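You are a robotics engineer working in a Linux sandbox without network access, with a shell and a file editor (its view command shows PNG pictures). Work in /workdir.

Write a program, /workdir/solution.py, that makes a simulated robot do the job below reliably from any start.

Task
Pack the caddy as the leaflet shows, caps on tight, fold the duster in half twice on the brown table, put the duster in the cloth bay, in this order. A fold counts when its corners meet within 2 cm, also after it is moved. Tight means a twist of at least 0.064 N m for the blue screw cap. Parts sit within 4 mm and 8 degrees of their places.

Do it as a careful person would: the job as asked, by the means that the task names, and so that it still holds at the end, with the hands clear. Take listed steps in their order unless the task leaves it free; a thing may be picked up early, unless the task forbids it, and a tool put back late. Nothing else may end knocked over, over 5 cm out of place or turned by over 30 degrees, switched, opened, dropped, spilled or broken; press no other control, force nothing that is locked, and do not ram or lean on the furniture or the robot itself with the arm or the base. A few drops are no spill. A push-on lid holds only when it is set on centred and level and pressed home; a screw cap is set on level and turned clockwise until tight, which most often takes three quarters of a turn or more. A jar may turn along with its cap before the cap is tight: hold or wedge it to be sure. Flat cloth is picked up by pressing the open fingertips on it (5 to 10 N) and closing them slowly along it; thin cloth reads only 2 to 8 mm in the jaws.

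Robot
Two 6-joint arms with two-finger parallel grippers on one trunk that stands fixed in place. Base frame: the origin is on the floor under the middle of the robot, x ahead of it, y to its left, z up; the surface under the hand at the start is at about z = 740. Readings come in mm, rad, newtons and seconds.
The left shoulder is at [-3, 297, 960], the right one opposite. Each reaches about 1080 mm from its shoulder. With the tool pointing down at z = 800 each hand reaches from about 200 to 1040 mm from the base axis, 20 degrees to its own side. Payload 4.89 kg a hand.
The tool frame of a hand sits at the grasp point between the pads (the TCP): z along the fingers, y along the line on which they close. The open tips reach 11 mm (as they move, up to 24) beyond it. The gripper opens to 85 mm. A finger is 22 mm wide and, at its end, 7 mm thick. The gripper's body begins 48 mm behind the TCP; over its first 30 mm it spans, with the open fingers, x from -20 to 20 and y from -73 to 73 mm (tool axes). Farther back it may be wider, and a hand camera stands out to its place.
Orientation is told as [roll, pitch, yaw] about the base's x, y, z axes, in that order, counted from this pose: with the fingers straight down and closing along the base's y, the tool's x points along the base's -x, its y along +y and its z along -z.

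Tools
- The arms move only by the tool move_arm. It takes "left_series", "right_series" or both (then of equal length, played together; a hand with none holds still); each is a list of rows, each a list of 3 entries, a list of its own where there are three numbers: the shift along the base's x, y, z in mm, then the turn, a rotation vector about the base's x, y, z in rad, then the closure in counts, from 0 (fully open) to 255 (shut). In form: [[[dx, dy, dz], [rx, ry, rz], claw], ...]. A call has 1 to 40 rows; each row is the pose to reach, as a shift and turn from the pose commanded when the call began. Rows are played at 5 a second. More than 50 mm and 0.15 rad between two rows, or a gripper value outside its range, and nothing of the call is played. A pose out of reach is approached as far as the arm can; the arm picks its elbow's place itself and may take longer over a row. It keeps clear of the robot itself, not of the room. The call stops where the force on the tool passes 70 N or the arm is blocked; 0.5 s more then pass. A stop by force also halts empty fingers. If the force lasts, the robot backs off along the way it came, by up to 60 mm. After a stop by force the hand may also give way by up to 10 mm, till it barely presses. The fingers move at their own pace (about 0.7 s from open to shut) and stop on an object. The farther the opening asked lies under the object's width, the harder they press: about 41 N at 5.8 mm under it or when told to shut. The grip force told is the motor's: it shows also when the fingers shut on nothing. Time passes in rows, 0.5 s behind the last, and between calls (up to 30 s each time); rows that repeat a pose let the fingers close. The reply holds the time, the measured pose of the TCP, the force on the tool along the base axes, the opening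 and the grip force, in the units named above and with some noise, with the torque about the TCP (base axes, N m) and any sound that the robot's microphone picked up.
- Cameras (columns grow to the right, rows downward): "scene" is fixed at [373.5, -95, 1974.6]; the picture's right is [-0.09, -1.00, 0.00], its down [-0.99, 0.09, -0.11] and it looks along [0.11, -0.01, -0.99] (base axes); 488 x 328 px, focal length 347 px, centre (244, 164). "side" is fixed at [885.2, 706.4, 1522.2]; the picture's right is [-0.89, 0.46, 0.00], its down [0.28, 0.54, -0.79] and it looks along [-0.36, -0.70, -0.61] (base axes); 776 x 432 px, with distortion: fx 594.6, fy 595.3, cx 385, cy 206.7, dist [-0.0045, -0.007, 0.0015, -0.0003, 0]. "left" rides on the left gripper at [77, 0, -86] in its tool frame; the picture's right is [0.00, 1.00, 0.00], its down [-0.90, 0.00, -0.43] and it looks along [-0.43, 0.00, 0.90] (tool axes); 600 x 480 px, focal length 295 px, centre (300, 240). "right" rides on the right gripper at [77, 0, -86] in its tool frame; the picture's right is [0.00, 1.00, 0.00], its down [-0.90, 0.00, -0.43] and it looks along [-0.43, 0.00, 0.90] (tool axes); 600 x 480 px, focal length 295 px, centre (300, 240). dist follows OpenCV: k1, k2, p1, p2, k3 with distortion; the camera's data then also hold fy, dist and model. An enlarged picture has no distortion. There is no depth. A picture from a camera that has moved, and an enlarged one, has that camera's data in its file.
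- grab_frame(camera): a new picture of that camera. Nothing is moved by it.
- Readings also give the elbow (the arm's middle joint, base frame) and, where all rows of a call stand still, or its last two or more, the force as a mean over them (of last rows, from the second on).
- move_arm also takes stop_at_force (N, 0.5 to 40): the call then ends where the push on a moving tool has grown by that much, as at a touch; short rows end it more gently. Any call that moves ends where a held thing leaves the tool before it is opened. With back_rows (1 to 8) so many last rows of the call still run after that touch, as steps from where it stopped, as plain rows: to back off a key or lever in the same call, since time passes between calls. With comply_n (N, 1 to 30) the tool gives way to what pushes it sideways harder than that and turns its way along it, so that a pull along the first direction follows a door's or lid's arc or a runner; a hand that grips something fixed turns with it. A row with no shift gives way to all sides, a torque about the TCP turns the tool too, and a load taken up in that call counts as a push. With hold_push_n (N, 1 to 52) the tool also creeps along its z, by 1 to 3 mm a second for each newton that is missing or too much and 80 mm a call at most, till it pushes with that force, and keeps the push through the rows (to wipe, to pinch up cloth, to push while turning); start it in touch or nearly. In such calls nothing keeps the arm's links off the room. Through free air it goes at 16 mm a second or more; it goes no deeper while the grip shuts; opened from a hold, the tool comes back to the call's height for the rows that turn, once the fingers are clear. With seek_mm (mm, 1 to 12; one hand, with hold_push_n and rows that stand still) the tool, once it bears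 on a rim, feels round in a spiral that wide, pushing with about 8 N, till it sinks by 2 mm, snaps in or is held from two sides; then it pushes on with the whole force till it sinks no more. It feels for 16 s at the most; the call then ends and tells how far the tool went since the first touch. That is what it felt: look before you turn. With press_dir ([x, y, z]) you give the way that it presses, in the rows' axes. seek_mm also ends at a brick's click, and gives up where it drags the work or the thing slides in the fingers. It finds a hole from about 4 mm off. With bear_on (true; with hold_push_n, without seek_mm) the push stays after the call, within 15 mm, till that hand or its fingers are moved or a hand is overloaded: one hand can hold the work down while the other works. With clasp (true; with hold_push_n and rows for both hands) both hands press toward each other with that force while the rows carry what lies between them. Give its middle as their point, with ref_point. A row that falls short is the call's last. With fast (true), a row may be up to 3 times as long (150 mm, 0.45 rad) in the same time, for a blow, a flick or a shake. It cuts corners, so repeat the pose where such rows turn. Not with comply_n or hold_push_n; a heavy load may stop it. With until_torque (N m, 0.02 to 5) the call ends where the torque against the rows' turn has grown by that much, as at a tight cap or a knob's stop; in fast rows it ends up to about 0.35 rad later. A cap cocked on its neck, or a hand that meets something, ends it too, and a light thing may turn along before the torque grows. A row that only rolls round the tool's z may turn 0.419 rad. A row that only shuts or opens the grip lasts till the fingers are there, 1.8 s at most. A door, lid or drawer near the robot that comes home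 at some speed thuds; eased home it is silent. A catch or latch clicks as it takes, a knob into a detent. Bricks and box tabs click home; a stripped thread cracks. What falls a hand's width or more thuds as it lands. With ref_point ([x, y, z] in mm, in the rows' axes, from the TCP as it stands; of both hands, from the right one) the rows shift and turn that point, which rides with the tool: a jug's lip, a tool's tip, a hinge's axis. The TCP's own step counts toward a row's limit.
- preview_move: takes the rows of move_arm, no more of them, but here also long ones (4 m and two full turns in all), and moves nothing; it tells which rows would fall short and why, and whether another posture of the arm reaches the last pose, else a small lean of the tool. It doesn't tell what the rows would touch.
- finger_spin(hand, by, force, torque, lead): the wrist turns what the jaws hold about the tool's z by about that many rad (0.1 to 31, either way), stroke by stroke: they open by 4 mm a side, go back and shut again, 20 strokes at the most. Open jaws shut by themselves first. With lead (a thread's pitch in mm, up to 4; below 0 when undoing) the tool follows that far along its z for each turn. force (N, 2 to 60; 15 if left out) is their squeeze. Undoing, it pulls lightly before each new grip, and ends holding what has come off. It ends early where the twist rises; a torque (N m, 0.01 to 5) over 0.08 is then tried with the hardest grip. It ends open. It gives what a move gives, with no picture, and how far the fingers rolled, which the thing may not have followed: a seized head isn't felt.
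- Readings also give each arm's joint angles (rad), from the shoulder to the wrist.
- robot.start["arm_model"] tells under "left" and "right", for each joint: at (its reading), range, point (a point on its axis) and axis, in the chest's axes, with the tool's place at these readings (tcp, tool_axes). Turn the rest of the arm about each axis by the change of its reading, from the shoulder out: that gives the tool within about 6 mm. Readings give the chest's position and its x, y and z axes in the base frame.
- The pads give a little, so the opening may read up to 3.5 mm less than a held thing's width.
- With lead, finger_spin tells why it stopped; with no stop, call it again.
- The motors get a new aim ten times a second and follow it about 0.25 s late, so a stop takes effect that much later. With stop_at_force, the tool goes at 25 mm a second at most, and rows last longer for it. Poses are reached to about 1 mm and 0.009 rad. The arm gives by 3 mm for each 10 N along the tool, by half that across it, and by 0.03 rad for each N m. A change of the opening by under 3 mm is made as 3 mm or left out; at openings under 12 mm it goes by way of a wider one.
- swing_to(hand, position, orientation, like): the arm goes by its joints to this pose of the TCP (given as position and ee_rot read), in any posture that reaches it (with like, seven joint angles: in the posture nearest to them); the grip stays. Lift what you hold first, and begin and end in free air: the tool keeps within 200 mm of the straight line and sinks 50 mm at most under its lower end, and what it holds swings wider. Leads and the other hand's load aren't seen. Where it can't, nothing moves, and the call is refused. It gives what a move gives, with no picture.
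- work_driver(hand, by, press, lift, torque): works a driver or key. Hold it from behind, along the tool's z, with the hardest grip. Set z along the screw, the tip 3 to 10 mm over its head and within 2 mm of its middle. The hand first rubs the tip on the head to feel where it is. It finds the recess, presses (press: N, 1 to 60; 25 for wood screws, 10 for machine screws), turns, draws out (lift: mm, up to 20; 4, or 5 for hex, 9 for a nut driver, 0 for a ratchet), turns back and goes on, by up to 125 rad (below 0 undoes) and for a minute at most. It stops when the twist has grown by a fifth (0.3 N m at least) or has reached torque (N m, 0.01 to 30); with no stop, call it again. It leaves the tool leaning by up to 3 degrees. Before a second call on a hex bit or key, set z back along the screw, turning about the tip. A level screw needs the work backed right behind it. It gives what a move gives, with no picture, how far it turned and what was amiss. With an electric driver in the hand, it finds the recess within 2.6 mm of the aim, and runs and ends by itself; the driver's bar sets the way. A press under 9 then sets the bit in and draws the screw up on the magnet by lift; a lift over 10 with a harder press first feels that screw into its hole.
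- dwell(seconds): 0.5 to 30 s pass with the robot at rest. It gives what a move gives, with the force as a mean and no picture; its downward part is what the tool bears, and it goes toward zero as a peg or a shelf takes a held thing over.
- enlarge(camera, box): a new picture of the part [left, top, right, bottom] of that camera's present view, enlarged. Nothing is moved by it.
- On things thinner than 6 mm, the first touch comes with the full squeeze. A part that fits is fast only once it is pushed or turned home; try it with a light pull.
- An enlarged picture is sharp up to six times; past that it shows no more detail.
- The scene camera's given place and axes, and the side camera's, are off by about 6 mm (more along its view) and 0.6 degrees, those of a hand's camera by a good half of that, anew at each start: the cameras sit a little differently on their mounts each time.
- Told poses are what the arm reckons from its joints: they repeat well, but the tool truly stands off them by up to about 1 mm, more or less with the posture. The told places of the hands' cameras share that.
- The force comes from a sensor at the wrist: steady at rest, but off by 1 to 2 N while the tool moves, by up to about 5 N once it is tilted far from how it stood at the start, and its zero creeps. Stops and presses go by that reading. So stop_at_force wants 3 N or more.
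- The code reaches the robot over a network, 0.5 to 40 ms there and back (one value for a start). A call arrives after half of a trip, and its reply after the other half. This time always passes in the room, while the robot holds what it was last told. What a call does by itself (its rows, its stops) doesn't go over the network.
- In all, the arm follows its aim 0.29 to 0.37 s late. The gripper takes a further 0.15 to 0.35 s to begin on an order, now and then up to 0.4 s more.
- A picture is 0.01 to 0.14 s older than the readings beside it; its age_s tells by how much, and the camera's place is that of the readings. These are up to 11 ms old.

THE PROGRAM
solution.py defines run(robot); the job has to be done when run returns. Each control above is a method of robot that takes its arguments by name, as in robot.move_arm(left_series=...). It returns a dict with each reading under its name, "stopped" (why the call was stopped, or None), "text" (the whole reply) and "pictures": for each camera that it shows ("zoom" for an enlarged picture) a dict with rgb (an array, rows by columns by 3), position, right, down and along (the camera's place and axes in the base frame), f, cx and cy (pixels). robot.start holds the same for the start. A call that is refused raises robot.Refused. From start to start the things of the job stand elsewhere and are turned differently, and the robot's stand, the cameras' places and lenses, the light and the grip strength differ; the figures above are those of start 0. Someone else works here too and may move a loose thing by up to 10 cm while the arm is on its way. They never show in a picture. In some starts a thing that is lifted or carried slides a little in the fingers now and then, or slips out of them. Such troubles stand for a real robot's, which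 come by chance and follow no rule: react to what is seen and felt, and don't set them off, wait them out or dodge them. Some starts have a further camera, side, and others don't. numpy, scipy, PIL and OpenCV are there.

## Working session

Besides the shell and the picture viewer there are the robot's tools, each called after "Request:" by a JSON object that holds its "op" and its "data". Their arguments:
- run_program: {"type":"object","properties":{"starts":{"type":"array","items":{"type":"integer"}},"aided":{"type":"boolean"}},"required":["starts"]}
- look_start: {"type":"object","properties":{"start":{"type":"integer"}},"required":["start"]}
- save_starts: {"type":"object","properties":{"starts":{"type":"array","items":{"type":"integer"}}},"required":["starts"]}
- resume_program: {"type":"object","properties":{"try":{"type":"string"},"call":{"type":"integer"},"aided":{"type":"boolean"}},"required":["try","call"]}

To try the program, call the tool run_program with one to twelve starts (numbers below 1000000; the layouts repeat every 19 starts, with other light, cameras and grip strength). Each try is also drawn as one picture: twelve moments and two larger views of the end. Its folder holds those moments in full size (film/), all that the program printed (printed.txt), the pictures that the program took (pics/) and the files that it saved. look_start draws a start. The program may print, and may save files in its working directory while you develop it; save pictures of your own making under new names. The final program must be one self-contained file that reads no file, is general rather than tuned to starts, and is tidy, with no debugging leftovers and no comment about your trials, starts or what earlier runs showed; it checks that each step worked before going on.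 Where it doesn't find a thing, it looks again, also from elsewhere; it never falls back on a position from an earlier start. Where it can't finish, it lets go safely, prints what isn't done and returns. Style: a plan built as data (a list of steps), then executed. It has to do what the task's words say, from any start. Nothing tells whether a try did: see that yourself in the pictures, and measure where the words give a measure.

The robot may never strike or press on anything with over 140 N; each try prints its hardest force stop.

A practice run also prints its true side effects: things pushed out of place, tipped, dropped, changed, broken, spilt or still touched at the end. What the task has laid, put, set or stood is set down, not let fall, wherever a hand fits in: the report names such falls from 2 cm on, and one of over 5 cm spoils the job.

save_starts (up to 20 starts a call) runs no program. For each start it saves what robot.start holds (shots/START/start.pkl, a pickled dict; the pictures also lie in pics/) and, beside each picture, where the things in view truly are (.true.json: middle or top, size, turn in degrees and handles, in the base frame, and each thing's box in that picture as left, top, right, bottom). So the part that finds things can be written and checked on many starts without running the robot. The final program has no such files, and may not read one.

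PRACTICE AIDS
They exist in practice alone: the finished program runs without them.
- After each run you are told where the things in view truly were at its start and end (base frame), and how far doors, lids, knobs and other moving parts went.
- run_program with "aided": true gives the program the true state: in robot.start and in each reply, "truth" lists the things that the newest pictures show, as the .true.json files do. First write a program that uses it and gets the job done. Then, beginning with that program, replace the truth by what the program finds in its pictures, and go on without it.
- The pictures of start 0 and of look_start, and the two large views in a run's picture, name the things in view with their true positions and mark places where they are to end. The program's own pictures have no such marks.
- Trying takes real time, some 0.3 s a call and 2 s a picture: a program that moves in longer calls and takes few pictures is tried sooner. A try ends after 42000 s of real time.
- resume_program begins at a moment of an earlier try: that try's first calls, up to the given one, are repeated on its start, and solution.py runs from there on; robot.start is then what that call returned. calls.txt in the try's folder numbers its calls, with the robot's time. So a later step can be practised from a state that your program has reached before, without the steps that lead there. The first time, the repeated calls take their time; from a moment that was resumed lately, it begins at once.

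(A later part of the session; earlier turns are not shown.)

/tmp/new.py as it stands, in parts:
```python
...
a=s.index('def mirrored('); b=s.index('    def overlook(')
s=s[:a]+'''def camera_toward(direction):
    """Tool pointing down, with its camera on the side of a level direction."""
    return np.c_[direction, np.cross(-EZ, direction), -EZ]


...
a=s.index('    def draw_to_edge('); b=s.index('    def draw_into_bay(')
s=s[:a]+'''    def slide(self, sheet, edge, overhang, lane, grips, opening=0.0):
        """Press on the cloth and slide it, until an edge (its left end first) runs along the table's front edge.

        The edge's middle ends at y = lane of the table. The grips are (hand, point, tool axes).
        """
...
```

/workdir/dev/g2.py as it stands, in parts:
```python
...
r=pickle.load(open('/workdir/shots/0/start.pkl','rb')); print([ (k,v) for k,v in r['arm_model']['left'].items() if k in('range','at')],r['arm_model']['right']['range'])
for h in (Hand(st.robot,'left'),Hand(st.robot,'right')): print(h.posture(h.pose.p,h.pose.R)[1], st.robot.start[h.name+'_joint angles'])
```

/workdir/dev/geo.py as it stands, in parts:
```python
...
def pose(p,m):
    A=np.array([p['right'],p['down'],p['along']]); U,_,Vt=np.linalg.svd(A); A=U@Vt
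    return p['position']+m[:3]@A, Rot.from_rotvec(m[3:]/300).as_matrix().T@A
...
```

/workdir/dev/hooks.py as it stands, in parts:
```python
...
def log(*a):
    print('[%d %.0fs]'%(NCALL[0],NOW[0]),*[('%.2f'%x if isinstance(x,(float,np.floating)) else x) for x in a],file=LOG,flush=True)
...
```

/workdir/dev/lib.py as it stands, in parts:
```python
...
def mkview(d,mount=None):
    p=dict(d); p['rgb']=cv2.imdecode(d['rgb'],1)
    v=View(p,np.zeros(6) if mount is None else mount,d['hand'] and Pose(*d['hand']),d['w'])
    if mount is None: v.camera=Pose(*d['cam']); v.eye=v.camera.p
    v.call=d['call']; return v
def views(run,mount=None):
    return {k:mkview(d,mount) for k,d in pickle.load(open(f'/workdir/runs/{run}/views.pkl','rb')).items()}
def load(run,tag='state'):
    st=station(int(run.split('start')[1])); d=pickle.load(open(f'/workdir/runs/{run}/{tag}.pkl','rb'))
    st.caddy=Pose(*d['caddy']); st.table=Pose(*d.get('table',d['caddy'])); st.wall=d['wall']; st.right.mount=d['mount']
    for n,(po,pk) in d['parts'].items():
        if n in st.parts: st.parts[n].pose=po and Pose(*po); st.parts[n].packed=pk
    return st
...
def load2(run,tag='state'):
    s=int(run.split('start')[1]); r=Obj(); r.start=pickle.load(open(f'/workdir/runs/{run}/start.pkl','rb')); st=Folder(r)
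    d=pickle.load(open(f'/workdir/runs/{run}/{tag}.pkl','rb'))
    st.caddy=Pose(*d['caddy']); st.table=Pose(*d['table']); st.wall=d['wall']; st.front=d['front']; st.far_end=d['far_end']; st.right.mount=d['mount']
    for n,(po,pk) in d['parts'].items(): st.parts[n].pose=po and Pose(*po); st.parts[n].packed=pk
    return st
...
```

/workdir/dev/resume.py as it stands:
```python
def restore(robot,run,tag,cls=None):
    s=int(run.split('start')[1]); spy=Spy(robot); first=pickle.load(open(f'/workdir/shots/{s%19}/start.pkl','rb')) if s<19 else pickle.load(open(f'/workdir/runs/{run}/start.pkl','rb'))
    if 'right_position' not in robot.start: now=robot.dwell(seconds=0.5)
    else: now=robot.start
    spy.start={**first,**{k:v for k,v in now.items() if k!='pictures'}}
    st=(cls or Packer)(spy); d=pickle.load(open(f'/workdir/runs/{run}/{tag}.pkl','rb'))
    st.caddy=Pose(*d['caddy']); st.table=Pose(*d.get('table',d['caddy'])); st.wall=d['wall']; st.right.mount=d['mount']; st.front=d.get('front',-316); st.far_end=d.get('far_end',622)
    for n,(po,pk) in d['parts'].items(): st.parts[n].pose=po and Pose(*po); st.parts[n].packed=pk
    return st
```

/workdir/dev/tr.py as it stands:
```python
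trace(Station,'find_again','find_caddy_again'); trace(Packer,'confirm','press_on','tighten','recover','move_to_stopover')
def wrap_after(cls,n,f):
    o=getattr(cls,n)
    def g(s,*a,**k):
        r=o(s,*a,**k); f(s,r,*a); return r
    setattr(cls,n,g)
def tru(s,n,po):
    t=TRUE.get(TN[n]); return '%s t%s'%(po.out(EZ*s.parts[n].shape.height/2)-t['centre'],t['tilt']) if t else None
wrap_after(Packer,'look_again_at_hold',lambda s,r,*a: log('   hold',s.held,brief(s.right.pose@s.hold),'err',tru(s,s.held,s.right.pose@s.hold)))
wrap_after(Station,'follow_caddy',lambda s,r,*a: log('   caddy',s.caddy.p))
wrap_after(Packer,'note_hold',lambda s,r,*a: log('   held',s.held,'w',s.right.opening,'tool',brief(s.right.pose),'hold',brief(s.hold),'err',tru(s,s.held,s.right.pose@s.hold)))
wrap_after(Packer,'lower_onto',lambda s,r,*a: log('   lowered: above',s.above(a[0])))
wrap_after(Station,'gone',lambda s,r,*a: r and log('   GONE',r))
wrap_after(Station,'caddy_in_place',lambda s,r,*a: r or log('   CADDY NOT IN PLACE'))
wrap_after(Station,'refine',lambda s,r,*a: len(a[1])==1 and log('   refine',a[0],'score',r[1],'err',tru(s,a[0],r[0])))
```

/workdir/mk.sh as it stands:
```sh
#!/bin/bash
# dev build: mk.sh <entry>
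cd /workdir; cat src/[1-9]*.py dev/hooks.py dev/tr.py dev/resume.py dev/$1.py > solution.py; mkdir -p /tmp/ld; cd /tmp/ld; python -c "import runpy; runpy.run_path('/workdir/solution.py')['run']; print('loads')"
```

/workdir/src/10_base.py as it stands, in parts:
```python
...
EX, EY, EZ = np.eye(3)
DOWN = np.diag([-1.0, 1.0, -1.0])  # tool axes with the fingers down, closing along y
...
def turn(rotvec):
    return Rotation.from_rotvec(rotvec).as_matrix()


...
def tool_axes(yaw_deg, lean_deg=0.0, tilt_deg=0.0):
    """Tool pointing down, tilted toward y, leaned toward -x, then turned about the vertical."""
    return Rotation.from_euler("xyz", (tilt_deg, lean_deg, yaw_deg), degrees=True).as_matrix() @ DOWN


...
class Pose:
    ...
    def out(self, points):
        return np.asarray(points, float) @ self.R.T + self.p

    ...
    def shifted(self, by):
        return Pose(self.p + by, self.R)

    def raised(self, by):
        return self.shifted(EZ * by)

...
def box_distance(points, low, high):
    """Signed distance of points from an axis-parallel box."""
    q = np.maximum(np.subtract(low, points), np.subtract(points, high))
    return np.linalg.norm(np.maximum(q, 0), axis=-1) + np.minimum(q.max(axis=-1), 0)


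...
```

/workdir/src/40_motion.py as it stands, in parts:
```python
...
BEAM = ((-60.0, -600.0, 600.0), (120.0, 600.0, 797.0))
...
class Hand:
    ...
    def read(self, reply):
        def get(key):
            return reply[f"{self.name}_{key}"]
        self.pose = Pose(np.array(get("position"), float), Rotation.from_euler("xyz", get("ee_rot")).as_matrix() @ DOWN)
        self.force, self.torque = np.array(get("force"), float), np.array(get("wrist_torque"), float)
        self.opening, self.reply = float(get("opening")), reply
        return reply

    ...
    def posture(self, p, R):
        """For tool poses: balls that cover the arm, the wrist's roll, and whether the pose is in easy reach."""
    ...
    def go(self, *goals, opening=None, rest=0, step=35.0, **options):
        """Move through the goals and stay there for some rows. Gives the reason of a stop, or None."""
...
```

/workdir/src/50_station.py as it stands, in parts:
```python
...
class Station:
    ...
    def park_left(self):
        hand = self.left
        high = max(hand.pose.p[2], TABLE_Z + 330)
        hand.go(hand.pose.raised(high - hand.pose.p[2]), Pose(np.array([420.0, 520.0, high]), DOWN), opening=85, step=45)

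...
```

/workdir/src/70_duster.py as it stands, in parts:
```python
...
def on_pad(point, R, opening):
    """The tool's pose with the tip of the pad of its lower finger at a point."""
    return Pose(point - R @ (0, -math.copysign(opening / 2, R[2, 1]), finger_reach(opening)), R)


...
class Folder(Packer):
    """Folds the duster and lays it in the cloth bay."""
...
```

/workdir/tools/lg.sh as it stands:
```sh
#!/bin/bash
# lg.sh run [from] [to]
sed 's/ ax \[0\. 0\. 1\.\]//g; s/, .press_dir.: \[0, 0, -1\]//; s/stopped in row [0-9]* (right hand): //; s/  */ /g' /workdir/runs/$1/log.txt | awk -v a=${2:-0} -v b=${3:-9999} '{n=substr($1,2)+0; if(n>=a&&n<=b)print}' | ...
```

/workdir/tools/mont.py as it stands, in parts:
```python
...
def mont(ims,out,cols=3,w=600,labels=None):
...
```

```bash
cd /workdir && cat > dev/g4.py <<'E'
exec(open('/workdir/dev/lib.py').read())
st=load2('047_start16'); print(st.far_end, st.front)
for n in st.parts: st.parts[n].pose=None
def why(h,p,R):
    z=R[:,2]; c,roll,easy=h.posture(p,R)
    close=np.vstack([c[:8]]+[p-b*z for b in (120,180,242)])
    return 'col%3d beam%3d roll%5.2f %s'%(box_distance(close,h.base-160*EZ,h.base+10*EZ).min(),box_distance(close,*BEAM).min(),roll,'ok' if easy else '--')
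for c in ((609,-360),(609,-460),(659,-360),(709,-360),(759,-510),(759,-360)):
  for lane in (385,):
    st.caddy=st.table=Pose(np.array([*c,740.]))
    for hand,hem in ((st.left,lane+82),(st.right,lane-82)):
        for tilt,yaw,lean in ((50,0,10),(50,-10,10),(45,0,5)):
            R=tool_axes(hand.inward*yaw,lean,hand.inward*tilt); a=on_pad(st.table.out((st.front-13,hem-18*hand.inward,-16)),R,50)
            b=on_pad(st.table.out((st.front-13,hem+25*hand.inward,3)),R,0)
            M=np.diag([-1,1,1])@R@np.diag([1,-1,1]); e=on_pad(st.table.out((-30,hem+25*hand.inward,13)),M,0)
            print(c,lane,hand.name[0],(tilt,yaw,lean),why(hand,a.p,R),'|',why(hand,b.p,R),'|',why(hand,e.p,M))
E
python dev/g4.py; python - <<'E'
import pickle
s=pickle.load(open('/workdir/shots/0/start.pkl','rb'))
for h in('left','right'): print(h,s['arm_model'][h]['range'])
E
```

```text
630.0 -315
(609, -360) 385 l (50, 0, 10) col146 beam163 roll 0.15 -- | col152 beam160 roll-0.00 -- | col390 beam347 roll 3.14 --
(609, -360) 385 l (50, -10, 10) col107 beam131 roll-0.07 -- | col114 beam124 roll-0.26 -- | col424 beam386 roll-2.86 --
(609, -360) 385 l (45, 0, 5) col136 beam160 roll 0.04 -- | col147 beam156 roll-0.09 -- | col407 beam367 roll 3.10 --
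(609, -360) 385 r (50, 0, 10) col168 beam151 roll 0.15 ok | col181 beam143 roll 0.30 ok | col409 beam347 roll-2.99 --
(609, -360) 385 r (50, -10, 10) col137 beam115 roll 0.43 -- | col152 beam105 roll 0.59 -- | col439 beam384 roll 3.01 --
(609, -360) 385 r (45, 0, 5) col165 beam145 roll 0.24 ok | col181 beam142 roll 0.36 ok | col426 beam366 roll-2.96 --
(609, -460) 385 l (50, 0, 10) col202 beam138 roll-0.43 ok | col219 beam134 roll-0.54 -- | col433 beam349 roll 2.86 --
(609, -460) 385 l (50, -10, 10) col178 beam104 roll-0.71 -- | col197 beam100 roll-0.84 -- | col460 beam383 roll 3.13 --
(609, -460) 385 l (45, 0, 5) col204 beam136 roll-0.48 ok | col222 beam136 roll-0.57 ok | col449 beam367 roll 2.84 ok
(609, -460) 385 r (50, 0, 10) col135 beam172 roll-0.43 -- | col136 beam168 roll-0.30 -- | col378 beam336 roll 2.98 --
(609, -460) 385 r (50, -10, 10) col 93 beam152 roll-0.29 -- | col 91 beam142 roll-0.12 -- | col415 beam378 roll 2.71 ok
(609, -460) 385 r (45, 0, 5) col117 beam169 roll-0.34 -- | col123 beam167 roll-0.21 -- | col394 beam361 roll 3.04 --
(659, -360) 385 l (50, 0, 10) col197 beam193 roll 0.12 ok | col202 beam193 roll-0.00 ok | col440 beam395 roll 3.14 --
(659, -360) 385 l (50, -10, 10) col159 beam154 roll-0.11 ok | col164 beam152 roll-0.26 ok | col474 beam434 roll-2.86 --
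(659, -360) 385 l (45, 0, 5) col186 beam188 roll 0.04 ok | col195 beam187 roll-0.08 ok | col457 beam414 roll 3.10 --
(659, -360) 385 r (50, 0, 10) col216 beam187 roll 0.13 ok | col226 beam181 roll 0.25 ok | col457 beam395 roll-3.00 --
(659, -360) 385 r (50, -10, 10) col184 beam149 roll 0.40 ok | col195 beam141 roll 0.54 ok | col488 beam432 roll 3.00 --
(659, -360) 385 r (45, 0, 5) col211 beam179 roll 0.20 ok | col224 beam177 roll 0.30 ok | col474 beam414 roll-2.98 --
(709, -360) 385 l (50, 0, 10) col248 beam231 roll 0.10 ok | col252 beam233 roll-0.00 ok | col490 beam443 roll 3.14 --
(709, -360) 385 l (50, -10, 10) col211 beam190 roll-0.14 ok | col214 beam190 roll-0.26 ok | col524 beam482 roll-2.86 --
(709, -360) 385 l (45, 0, 5) col236 beam225 roll 0.03 ok | col244 beam224 roll-0.07 ok | col506 beam462 roll 3.10 --
(709, -360) 385 r (50, 0, 10) col264 beam229 roll 0.11 ok | col272 beam223 roll 0.22 ok | col506 beam444 roll-3.02 --
(709, -360) 385 r (50, -10, 10) col232 beam190 roll 0.38 ok | col240 beam183 roll 0.50 ok | col537 beam480 roll 2.99 --
(709, -360) 385 r (45, 0, 5) col258 beam219 roll 0.17 ok | col269 beam217 roll 0.26 ok | col522 beam462 roll-2.99 --
(759, -510) 385 l (50, 0, 10) col362 beam266 roll-0.45 ok | col375 beam265 roll-0.53 ok | col595 beam497 roll 2.82 ok
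(759, -510) 385 l (50, -10, 10) col338 beam234 roll-0.73 ok | col350 beam231 roll-0.81 ok | col621 beam529 roll 3.09 --
(759, -510) 385 l (45, 0, 5) col361 beam259 roll-0.47 ok | col375 beam260 roll-0.53 ok | col610 beam512 roll 2.81 ok
(759, -510) 385 r (50, 0, 10) col293 beam267 roll-0.44 ok | col289 beam267 roll-0.36 ok | col526 beam474 roll 2.90 --
(759, -510) 385 r (50, -10, 10) col252 beam227 roll-0.26 ok | col245 beam223 roll-0.17 ok | col564 beam517 roll 2.63 ok
(759, -510) 385 r (45, 0, 5) col272 beam256 roll-0.38 ok | col271 beam258 roll-0.30 ok | col540 beam496 roll 2.96 --
(759, -360) 385 l (50, 0, 10) col299 beam274 roll 0.09 ok | col302 beam275 roll-0.00 ok | col540 beam492 roll 3.14 --
(759, -360) 385 l (50, -10, 10) col262 beam232 roll-0.16 ok | col264 beam232 roll-0.27 ok | col574 beam530 roll-2.86 --
(759, -360) 385 l (45, 0, 5) col287 beam266 roll 0.03 ok | col293 beam266 roll-0.06 ok | col556 beam510 roll 3.11 --
(759, -360) 385 r (50, 0, 10) col313 beam273 roll 0.10 ok | col320 beam268 roll 0.19 ok | col555 beam492 roll-3.02 --
(759, -360) 385 r (50, -10, 10) col280 beam234 roll 0.37 ok | col287 beam228 roll 0.47 ok | col586 beam529 roll 2.98 --
(759, -360) 385 r (45, 0, 5) col305 beam262 roll 0.15 ok | col315 beam261 roll 0.23 ok | col570 beam510 roll-3.00 --
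left [[-2.96706, 2.96706], [-1.65806, 1.95477], [0.0, 0.0], [0.03491, 2.86234], [-1.15192, 4.76475], [-2.96706, 2.96706], [-3.05433, 3.05433]]
right [[-2.96706, 2.96706], [-1.65806, 1.95477], [0.0, 0.0], [0.03491, 2.86234], [-1.15192, 4.76475], [-2.96706, 2.96706], [-3.05433, 3.05433]]
```

```bash
cd /workdir && ls runs | wc -l; grep -l "GONE\|CADDY NOT" runs/*/log.txt | while read f; do echo "$f $(grep -h 'GONE\|CADDY NOT' $f | head -3 | tr '\n' ' ')"; done | cut -c1-200 | tail -40; grep -l "left the tool\|slipped" runs/*/log.txt | while read f; do echo "$f $(grep -h 'left the tool\|slipped' $f | head -2 | cut -c1-110| tr '\n' ' ')"; done | tail -30
```

```text
196
runs/012_start12/log.txt [45 124s]    GONE ['black brush'] [202 432s]    GONE ['black brush'] [208 448s]    GONE ['black brush'] 
runs/028_start1/log.txt [45 127s]    GONE ['polish jar'] [66 171s]    GONE ['black brush'] 
runs/028_start10/log.txt [151 314s]    GONE ['blue cap'] 
runs/028_start12/log.txt [196 416s]    GONE ['black brush'] [205 438s]    GONE ['black brush'] [211 453s]    GONE ['black brush'] 
runs/028_start3/log.txt [30 98s]    GONE ['swab tube'] [36 114s]    GONE ['swab tube'] [42 131s]    GONE ['swab tube'] 
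runs/028_start4/log.txt [200 432s]    GONE ['black brush'] [206 448s]    GONE ['black brush'] [212 465s]    GONE ['black brush'] 
runs/028_start7/log.txt [211 458s]    GONE ['black brush'] [217 477s]    GONE ['black brush'] 
runs/028_start8/log.txt [193 399s]    CADDY NOT IN PLACE [369 726s]    GONE ['blue cap'] [379 759s]    GONE ['blue cap'] 
runs/033_start19/log.txt [40 104s]    GONE ['polish jar'] 
runs/012_start11/log.txt [264 538s]     move_arm {} -> stopped in row 7 (right hand): the held thing left the tool; the commanded pose  [264 538s] FAILED the blue brush slipped out of the jaws 
runs/012_start2/log.txt [93 198s]     move_arm {} -> stopped in row 14 (right hand): the held thing left the tool; the commanded pose  [93 198s] FAILED the dropper bottle slipped out of the jaws 
runs/014_start1/log.txt [10 28s]     move_arm {} -> stopped in row 3 (right hand): the held thing left the tool; the commanded pose is 
runs/021_start6/log.txt [11 36s]     move_arm {} -> stopped in row 3 (right hand): the held thing left the tool; the commanded pose is 
runs/028_start0/log.txt [154 371s] FAILED the dust blower slipped out of the jaws 
runs/028_start1/log.txt [243 520s]     move_arm {} -> stopped in row 7 (right hand): the held thing left the tool; the commanded pose  [243 520s] move_to_stopover ['blue brush'] RAISED Lost('the blue brush slipped out of the jaws') 
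runs/028_start2/log.txt [259 566s]     move_arm {} -> stopped in row 29 (right hand): the held thing left the tool; the commanded pose 
runs/028_start3/log.txt [108 256s]     move_arm {} -> stopped in row 5 (right hand): the held thing left the tool; the commanded pose  [108 256s] FAILED the spray can slipped out of the jaws 
runs/028_start5/log.txt [268 565s]     move_arm {} -> stopped in row 9 (right hand): the held thing left the tool; the commanded pose  [268 565s] FAILED the hand was stopped with the black brush: stopped in row 9 (right hand): the held thing lef 
runs/028_start8/log.txt [103 239s]     move_arm {'hold_push_n': 10, 'press_dir': [0, 0, -1], 'seek_mm': 4} -> stopped in row 5 (right  [103 239s] FAILED the dust blower slipped out of the jaws 
runs/046_start12/log.txt [89 314s]     move_arm {} -> stopped in row 4 (right hand): the held thing left the tool; the commanded pose i 
runs/046_start4/log.txt [88 310s]     move_arm {} -> stopped in row 4 (right hand): the held thing left the tool; the commanded pose i 
runs/047_start11/log.txt [95 336s]     move_arm {} -> stopped in row 4 (right hand): the held thing left the tool; the commanded pose i 
runs/047_start12/log.txt [107 376s]     move_arm {} -> stopped in row 4 (right hand): the held thing left the tool; the commanded pose  
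runs/047_start2/log.txt [89 296s]     move_arm {} -> stopped in row 4 (right hand): the held thing left the tool; the commanded pose i 
runs/047_start7/log.txt [92 308s]     move_arm {} -> stopped in row 4 (right hand): the held thing left the tool; the commanded pose i 
```

```bash
cd /workdir && sed -n 1,120p src/30_vision.py; grep -n "def \|^class " src/20_shapes.py; sed -n 120,260p src/30_vision.py | grep -n "^def \|^class "
```

```text
# -------------------------------------------------------------------------------------- vision

#          name: (hue range in degrees, saturation range, brightness range)
COLOURS = {
    "red": ((-25, 13), (0.36, 1.0), (0.10, 1.0)),
    "orange": ((12, 33), (0.68, 1.0), (0.12, 1.0)),
    "amber": ((26, 68), (0.55, 1.0), (0.08, 1.0)),
    "yellow": ((36, 70), (0.36, 1.0), (0.15, 1.0)),
    "green": ((85, 152), (0.20, 1.0), (0.08, 1.0)),
    "teal": ((162, 200), (0.25, 1.0), (0.08, 1.0)),
    "blue": ((204, 275), (0.20, 1.0), (0.08, 1.0)),
    "brown": ((10, 38), (0.22, 0.66), (0.12, 1.0)),
    "pale": ((-60, 300), (0.0, 0.40), (0.22, 1.0)),
    "grey": ((-60, 300), (0.0, 0.26), (0.30, 1.0)),
    "slate": ((-60, 300), (0.0, 0.34), (0.0, 0.64)),
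    "black": ((-60, 300), (0.0, 0.62), (0.0, 0.55)),
}
MOUNT_ARM = 300.0  # a mount's turn is kept as the shift that it makes at this distance


class Camera:
    """A camera's place and lens; mount corrects its told place (shift and turn, own axes)."""

    def __init__(self, picture, told, mount, hand, opening):
        self.height, self.width = picture["rgb"].shape[:2]
        self.focal = np.array([picture["f"], picture.get("fy", picture["f"])], float)
        self.centre = np.array([picture["cx"], picture["cy"]], float)
        self.told, self.hand, self.opening = told, hand, opening
        self.remount(mount)

    def remount(self, mount):
        self.camera = self.told @ Pose(mount[:3], turn(mount[3:] / MOUNT_ARM))
        self.eye = self.camera.p

    def project(self, points):
        local = self.camera.into(points)
        return self.centre + self.focal * local[..., :2] / np.maximum(local[..., 2:], 1.0)

    def on_level(self, pixels, z):
        """Where the rays of pixels meet the level z."""
        flat = (np.asarray(pixels, float) - self.centre) / self.focal
        rays = np.concatenate([flat, np.ones(flat.shape[:-1] + (1,))], axis=-1) @ self.camera.R.T
        return self.eye + rays * (z - self.eye[2]) / np.minimum(rays[..., 2:], -1e-3)

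    def sees(self, points, others=()):
        """Which points are in the picture and hidden neither by the gripper nor by other things."""
        pixels = self.project(points)
        seen = ((pixels > 3) & (pixels < (self.width - 3, self.height - 3))).all(axis=-1)
        if self.hand is not None:
            eye, ends = self.hand.into(self.eye), self.hand.into(points)
            for low, high in gripper_boxes(self.opening):
                with np.errstate(divide="ignore", invalid="ignore"):
                    a, b = (low - eye) / (ends - eye), (high - eye) / (ends - eye)
                enter, leave = np.minimum(a, b).max(axis=-1), np.maximum(a, b).min(axis=-1)
                seen &= ~((enter < leave) & (enter < 1) & (leave > 0))
        for shape, pose in others:
            seen &= ~shape.hides(pose.into(points), pose.into(self.eye), 1.0)
        return seen


class View(Camera):
    """A picture with its camera."""

    def __init__(self, picture, mount=np.zeros(6), hand=None, opening=None):
        axes = Rotation.from_matrix(np.array([picture["right"], picture["down"], picture["along"]], float).T).as_matrix()
        super().__init__(picture, Pose(np.array(picture["position"], float), axes), mount, hand, opening)
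        self.rgb = np.ascontiguousarray(picture["rgb"], np.uint8)
        self.tones = cv2.GaussianBlur(np.sqrt(self.rgb.astype(np.float32) + 10), (0, 0), 1.0)
        self.hsv = cv2.cvtColor(cv2.GaussianBlur(self.rgb.astype(np.float32) / 255, (0, 0), 0.8), cv2.COLOR_RGB2HSV)
        self.masks = {}

    def mask(self, colour):
        if colour not in self.masks:
            values = ((self.hsv[..., 0] + 60) % 360 - 60, self.hsv[..., 1], self.hsv[..., 2])
            self.masks[colour] = np.all([(v >= a) & (v <= b) for v, (a, b) in zip(values, COLOURS[colour])], axis=0)
            if colour == "black":  # only what is narrow, and darker than what lies on both sides of it
                size = int(self.focal[0] * 32 / max(self.eye[2] - TABLE_Z - 20, 110)) | 1
                self.masks[colour] &= values[2] < 0.75 * cv2.morphologyEx(values[2], cv2.MORPH_CLOSE, np.ones((size, size)))
        return self.masks[colour]

    def pixels(self):
        return np.stack(np.meshgrid(np.arange(self.width), np.arange(self.height)), axis=-1) + 0.5

    def shows(self, colour, points):
        u, v = np.moveaxis(self.project(points), -1, 0)
        return self.mask(colour)[np.clip(v, 0, self.height - 1).astype(int), np.clip(u, 0, self.width - 1).astype(int)]


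def finger_reach(opening):
    """How far the fingertips stand beyond the TCP."""
    return math.sqrt(57.15 ** 2 - (opening / 2 - 5.5) ** 2) - 32.8


def gripper_boxes(opening):
    """Boxes in the tool frame that cover what the hand's camera sees of its own gripper."""
    h, t = opening / 2, finger_reach(opening)
    half = [((-12.5, h - 1, t - 42), (12.5, h + 14, t + 1.5)), ((-19, h - 3, -110), (19, h + 32, t - 37)),
            ((-21, 0, -110), (21, 75, -51))]
    mirrored = [((low[0], -high[1], low[2]), (high[0], -low[1], high[2])) for low, high in half]
    return [(np.array(low, float), np.array(high, float)) for low, high in half + mirrored]


class Edges:
    """The edge strength in a picture across a predicted contour, and how the contour moves with a pose."""
    STEP = 0.5

    def __init__(self, view, points, tangents, twists, pivot, reach_px):
        self.pixels = view.project(points)
        along = unit(view.project(points + 0.1 * tangents) - self.pixels)
        self.normals = np.c_[along[:, 1], -along[:, 0]]
        moved = points + 0.01 * (twists[:, None, :3] + np.cross(twists[:, None, 3:], points - pivot))
        self.gain = ((view.project(moved) - self.pixels) * self.normals).sum(axis=-1).T / 0.01
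        offsets = np.arange(-math.ceil(reach_px) - 2, math.ceil(reach_px) + 2.01, self.STEP)
        tones = 0
        for side in (-1.5, 0.0, 1.5):
            at = (self.pixels + side * along - 0.5)[:, None] + offsets[:, None] * self.normals[:, None]
            tones = tones + cv2.remap(view.tones, at.astype(np.float32), None, cv2.INTER_LINEAR,
                                      borderMode=cv2.BORDER_REPLICATE) / 3
        self.strength = np.linalg.norm(tones[:, 2:] - tones[:, :-2], axis=2)
4:class Lathe:
7:    def __init__(self, *outline):
17:    def _skin(self):
35:    def radius_at(self, z):
38:    def distance(self, points):
50:    def hides(self, points, eye, margin):
61:    def contour(self, eye):
82:class Squeezed:
85:    def __init__(self, shape, share):
88:    def contour(self, eye):
93:class Caddy:
113:    def contour(self, eye):
122:    def hides(self, points, eye, margin):
127:    def floor(self, points):
132:    def distance(self, points):
149:class Part:
161:    def width(self):
165:def make_parts():
167:    def brush(handle, bristles, spread):
20:def robust_step(gain, offsets, scale_px, prior_weight, prior_offset):
30:def slide(direction, span, doubt=None):
35:def tip(axis, span_deg, doubt_deg=None):
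40:def visible_contour(view, shape, pose, others):
47:def fit(views, shape, pose, freedoms, others=(), pivot=None):
80:def colour_match(views, shape, feet, R, others=None, spill=0.7):
109:def edge_matches(view, shape, pose):
118:def calibrate(matches, caddy, deck_z=None):
```

```bash
cd /workdir && W=170 tools/lg.sh 047_start11 78 100; grep -h "left the tool" runs/047_start{12,2,7}/log.txt runs/046_start{12,4}/log.txt | cut -c1-330
```

```text
[82 291s] P down c1 (-14,325,1) rel (-2,-7,7) (-15,12,22) (-13,4,31) 3d 34 R (-19,25,12) w 2.40 2.40 Fy 3.4
[90 318s] ## seen 3d 17 c1 [-14, 325, 1] rel [[-2, -7, 1], [-4, 8, 3], [-6, -9, 3]] top 767 open 0.26 w 84.80
[93 326s] move_arm {'hold_push_n': 7.0} -> [677.3 27.7 754.9] F [-0.1 0.8 7.4] Tz -0.04 w 85.60
[94 335s] move_arm {'hold_push_n': 7.0} -> [498.7 25.8 754.5] F [2.9 0.4 7.1] Tz 0.00 w 85.60
[95 336s] move_arm {} -> the held thing left the tool; the commanded pose is now the measured one [496.7 25.2 807.8] F [ 0.3 0.7 -1.2] Tz -0.02 w 84.80
[97 342s] ## seen 3d 16 c1 [-327, 322, 0] rel [[-7, 2, 2], [8, 3, 4], [-8, 6, 2]] top 766 open 0.26 w 84.80
[97 342s] hook 321.04 [ 0.13 0.75 -0.64] [0.11 0.63 0.77] 49.61 [-328. 342.11 -16. ]
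[100 350s] move_arm {'stop_at_force': 8} -> [431.3 -56.4 756.3] F [-0.8 1.5 -1.2] Tz -0.13 w 49.60
[107 376s]     move_arm {} -> stopped in row 4 (right hand): the held thing left the tool; the commanded pose is now the measured one ['stops so far: 1, the hardest at 186 N'] [ 498.6 -123.1  802.2] F [ 0.9  0.6 -0.8] Tz 0.01 w 85.10
[89 296s]     move_arm {} -> stopped in row 4 (right hand): the held thing left the tool; the commanded pose is now the measured one ['stops so far: 2, the hardest at 112 N'] [350.7  28.8 802.4] F [ 0.9 -0.9 -0.6] Tz 0.00 w 85.00
[92 308s]     move_arm {} -> stopped in row 4 (right hand): the held thing left the tool; the commanded pose is now the measured one ['stops so far: 1, the hardest at 187 N'] [340.2  21.7 801.6] F [ 0.2  0.  -0.4] Tz -0.03 w 85.20
[89 314s]     move_arm {} -> stopped in row 4 (right hand): the held thing left the tool; the commanded pose is now the measured one  [ 494.6 -122.9  802.6] F [ 0.4  0.5 -0.1] Tz -0.01 w 85.10
[88 310s]     move_arm {} -> stopped in row 4 (right hand): the held thing left the tool; the commanded pose is now the measured one  [493.3  27.6 800.6] F [-0.5  0.1 -0.6] Tz -0.01 w 85.00
```

```bash
cd /workdir && U0=120 V0=200 python dev/o2.py 'P towed' 4 runs/047_start{6,11,12,17}; grep -h "stop_at_force': 3.5" runs/047_start{6,11}/log.txt | cut -c1-200; grep -h "hold_push_n': 7.0" runs/047_start{6,11}/log.txt | cut -c1-200 | head -12
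```

```text
[17 54s]     move_arm {'stop_at_force': 3.5} -> stopped in row 11 (right hand): TOUCH lies on the row's line, as far along as the tool got  [ 725.7 -456.6  788.6] F [ 0.4 -0.5  1.7] Tz 0.03 w 0.00
[17 52s]     move_arm {'stop_at_force': 3.5} -> stopped in row 10 (right hand): TOUCH lies on the row's line, as far along as the tool got  [ 725.6 -405.4  788.5] F [1.5 0.1 0.7] Tz -0.01 w 0.00
[34 103s]     move_arm {'hold_push_n': 7.0, 'press_dir': [0, 0, -1]} ->  ['stops so far: 3, the hardest at 142 N'] [ 576.9 -136.6  765.9] F [-1.  -0.7  7.4] Tz 0.01 w 0.00
[35 107s]     move_arm {'hold_push_n': 7.0} ->  ['stops so far: 3, the hardest at 142 N'] [478.4 -77.2 765.7] F [ 1.4 -0.9  6. ] Tz 0.01 w 0.00
[44 145s]     move_arm {'hold_push_n': 7.0, 'press_dir': [0, 0, -1]} ->  ['stops so far: 3, the hardest at 142 N'] [761.5 -78.2 764.8] F [0.7 0.3 6.1] Tz -0.02 w 35.60
[45 148s]     move_arm {'hold_push_n': 7.0, 'press_dir': [0, 0, -1]} ->  ['stops so far: 3, the hardest at 142 N'] [743.2 -77.6 766.1] F [ 1.7 -1.7  6. ] Tz 0.00 w 3.20
[56 190s]     move_arm {'hold_push_n': 7.0, 'press_dir': [0, 0, -1]} ->  ['stops so far: 3, the hardest at 142 N'] [534.2 -97.1 766.4] F [-1.  -0.5  6. ] Tz -0.01 w 0.00
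[57 199s]     move_arm {'hold_push_n': 7.0} ->  ['stops so far: 3, the hardest at 142 N'] [708.6 -15.5 766.6] F [ 0.4 -2.6  6.8] Tz -0.01 w 0.00
[84 286s]     move_arm {'hold_push_n': 7.0, 'press_dir': [0, 0, -1]} ->  ['stops so far: 3, the hardest at 142 N'] [679.4 -33.1 755.1] F [-1.6 -0.5  7.4] Tz -0.02 w 85.60
[85 294s]     move_arm {'hold_push_n': 7.0} ->  ['stops so far: 3, the hardest at 142 N'] [497.5 -27.5 754.4] F [ 2.4 -1.   8.3] Tz -0.01 w 86.00
[32 102s]     move_arm {'hold_push_n': 7.0, 'press_dir': [0, 0, -1]} ->   [549.  -70.9 765.9] F [0.6 1.4 6.8] Tz -0.01 w 0.00
[33 106s]     move_arm {'hold_push_n': 7.0} ->   [479.5 -25.3 765.8] F [ 3.  -1.5  5.8] Tz -0.01 w 0.00
[42 144s]     move_arm {'hold_push_n': 7.0, 'press_dir': [0, 0, -1]} ->   [761.9 -29.7 764.9] F [-0.3  0.5  7.8] Tz 0.02 w 36.40
[43 147s]     move_arm {'hold_push_n': 7.0, 'press_dir': [0, 0, -1]} ->   [742.8 -28.9 766.3] F [ 2.9 -0.3  6.1] Tz -0.04 w 2.40
```

View /workdir/view/b.png

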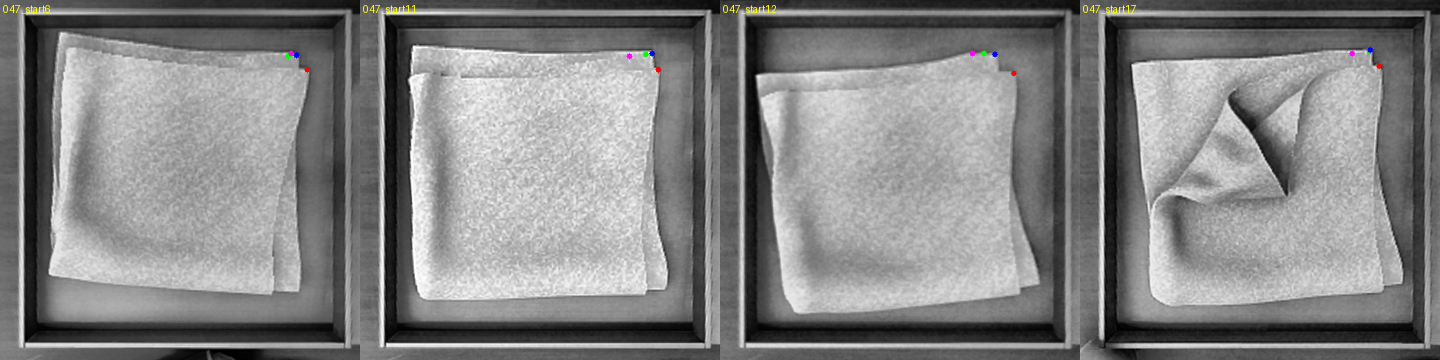

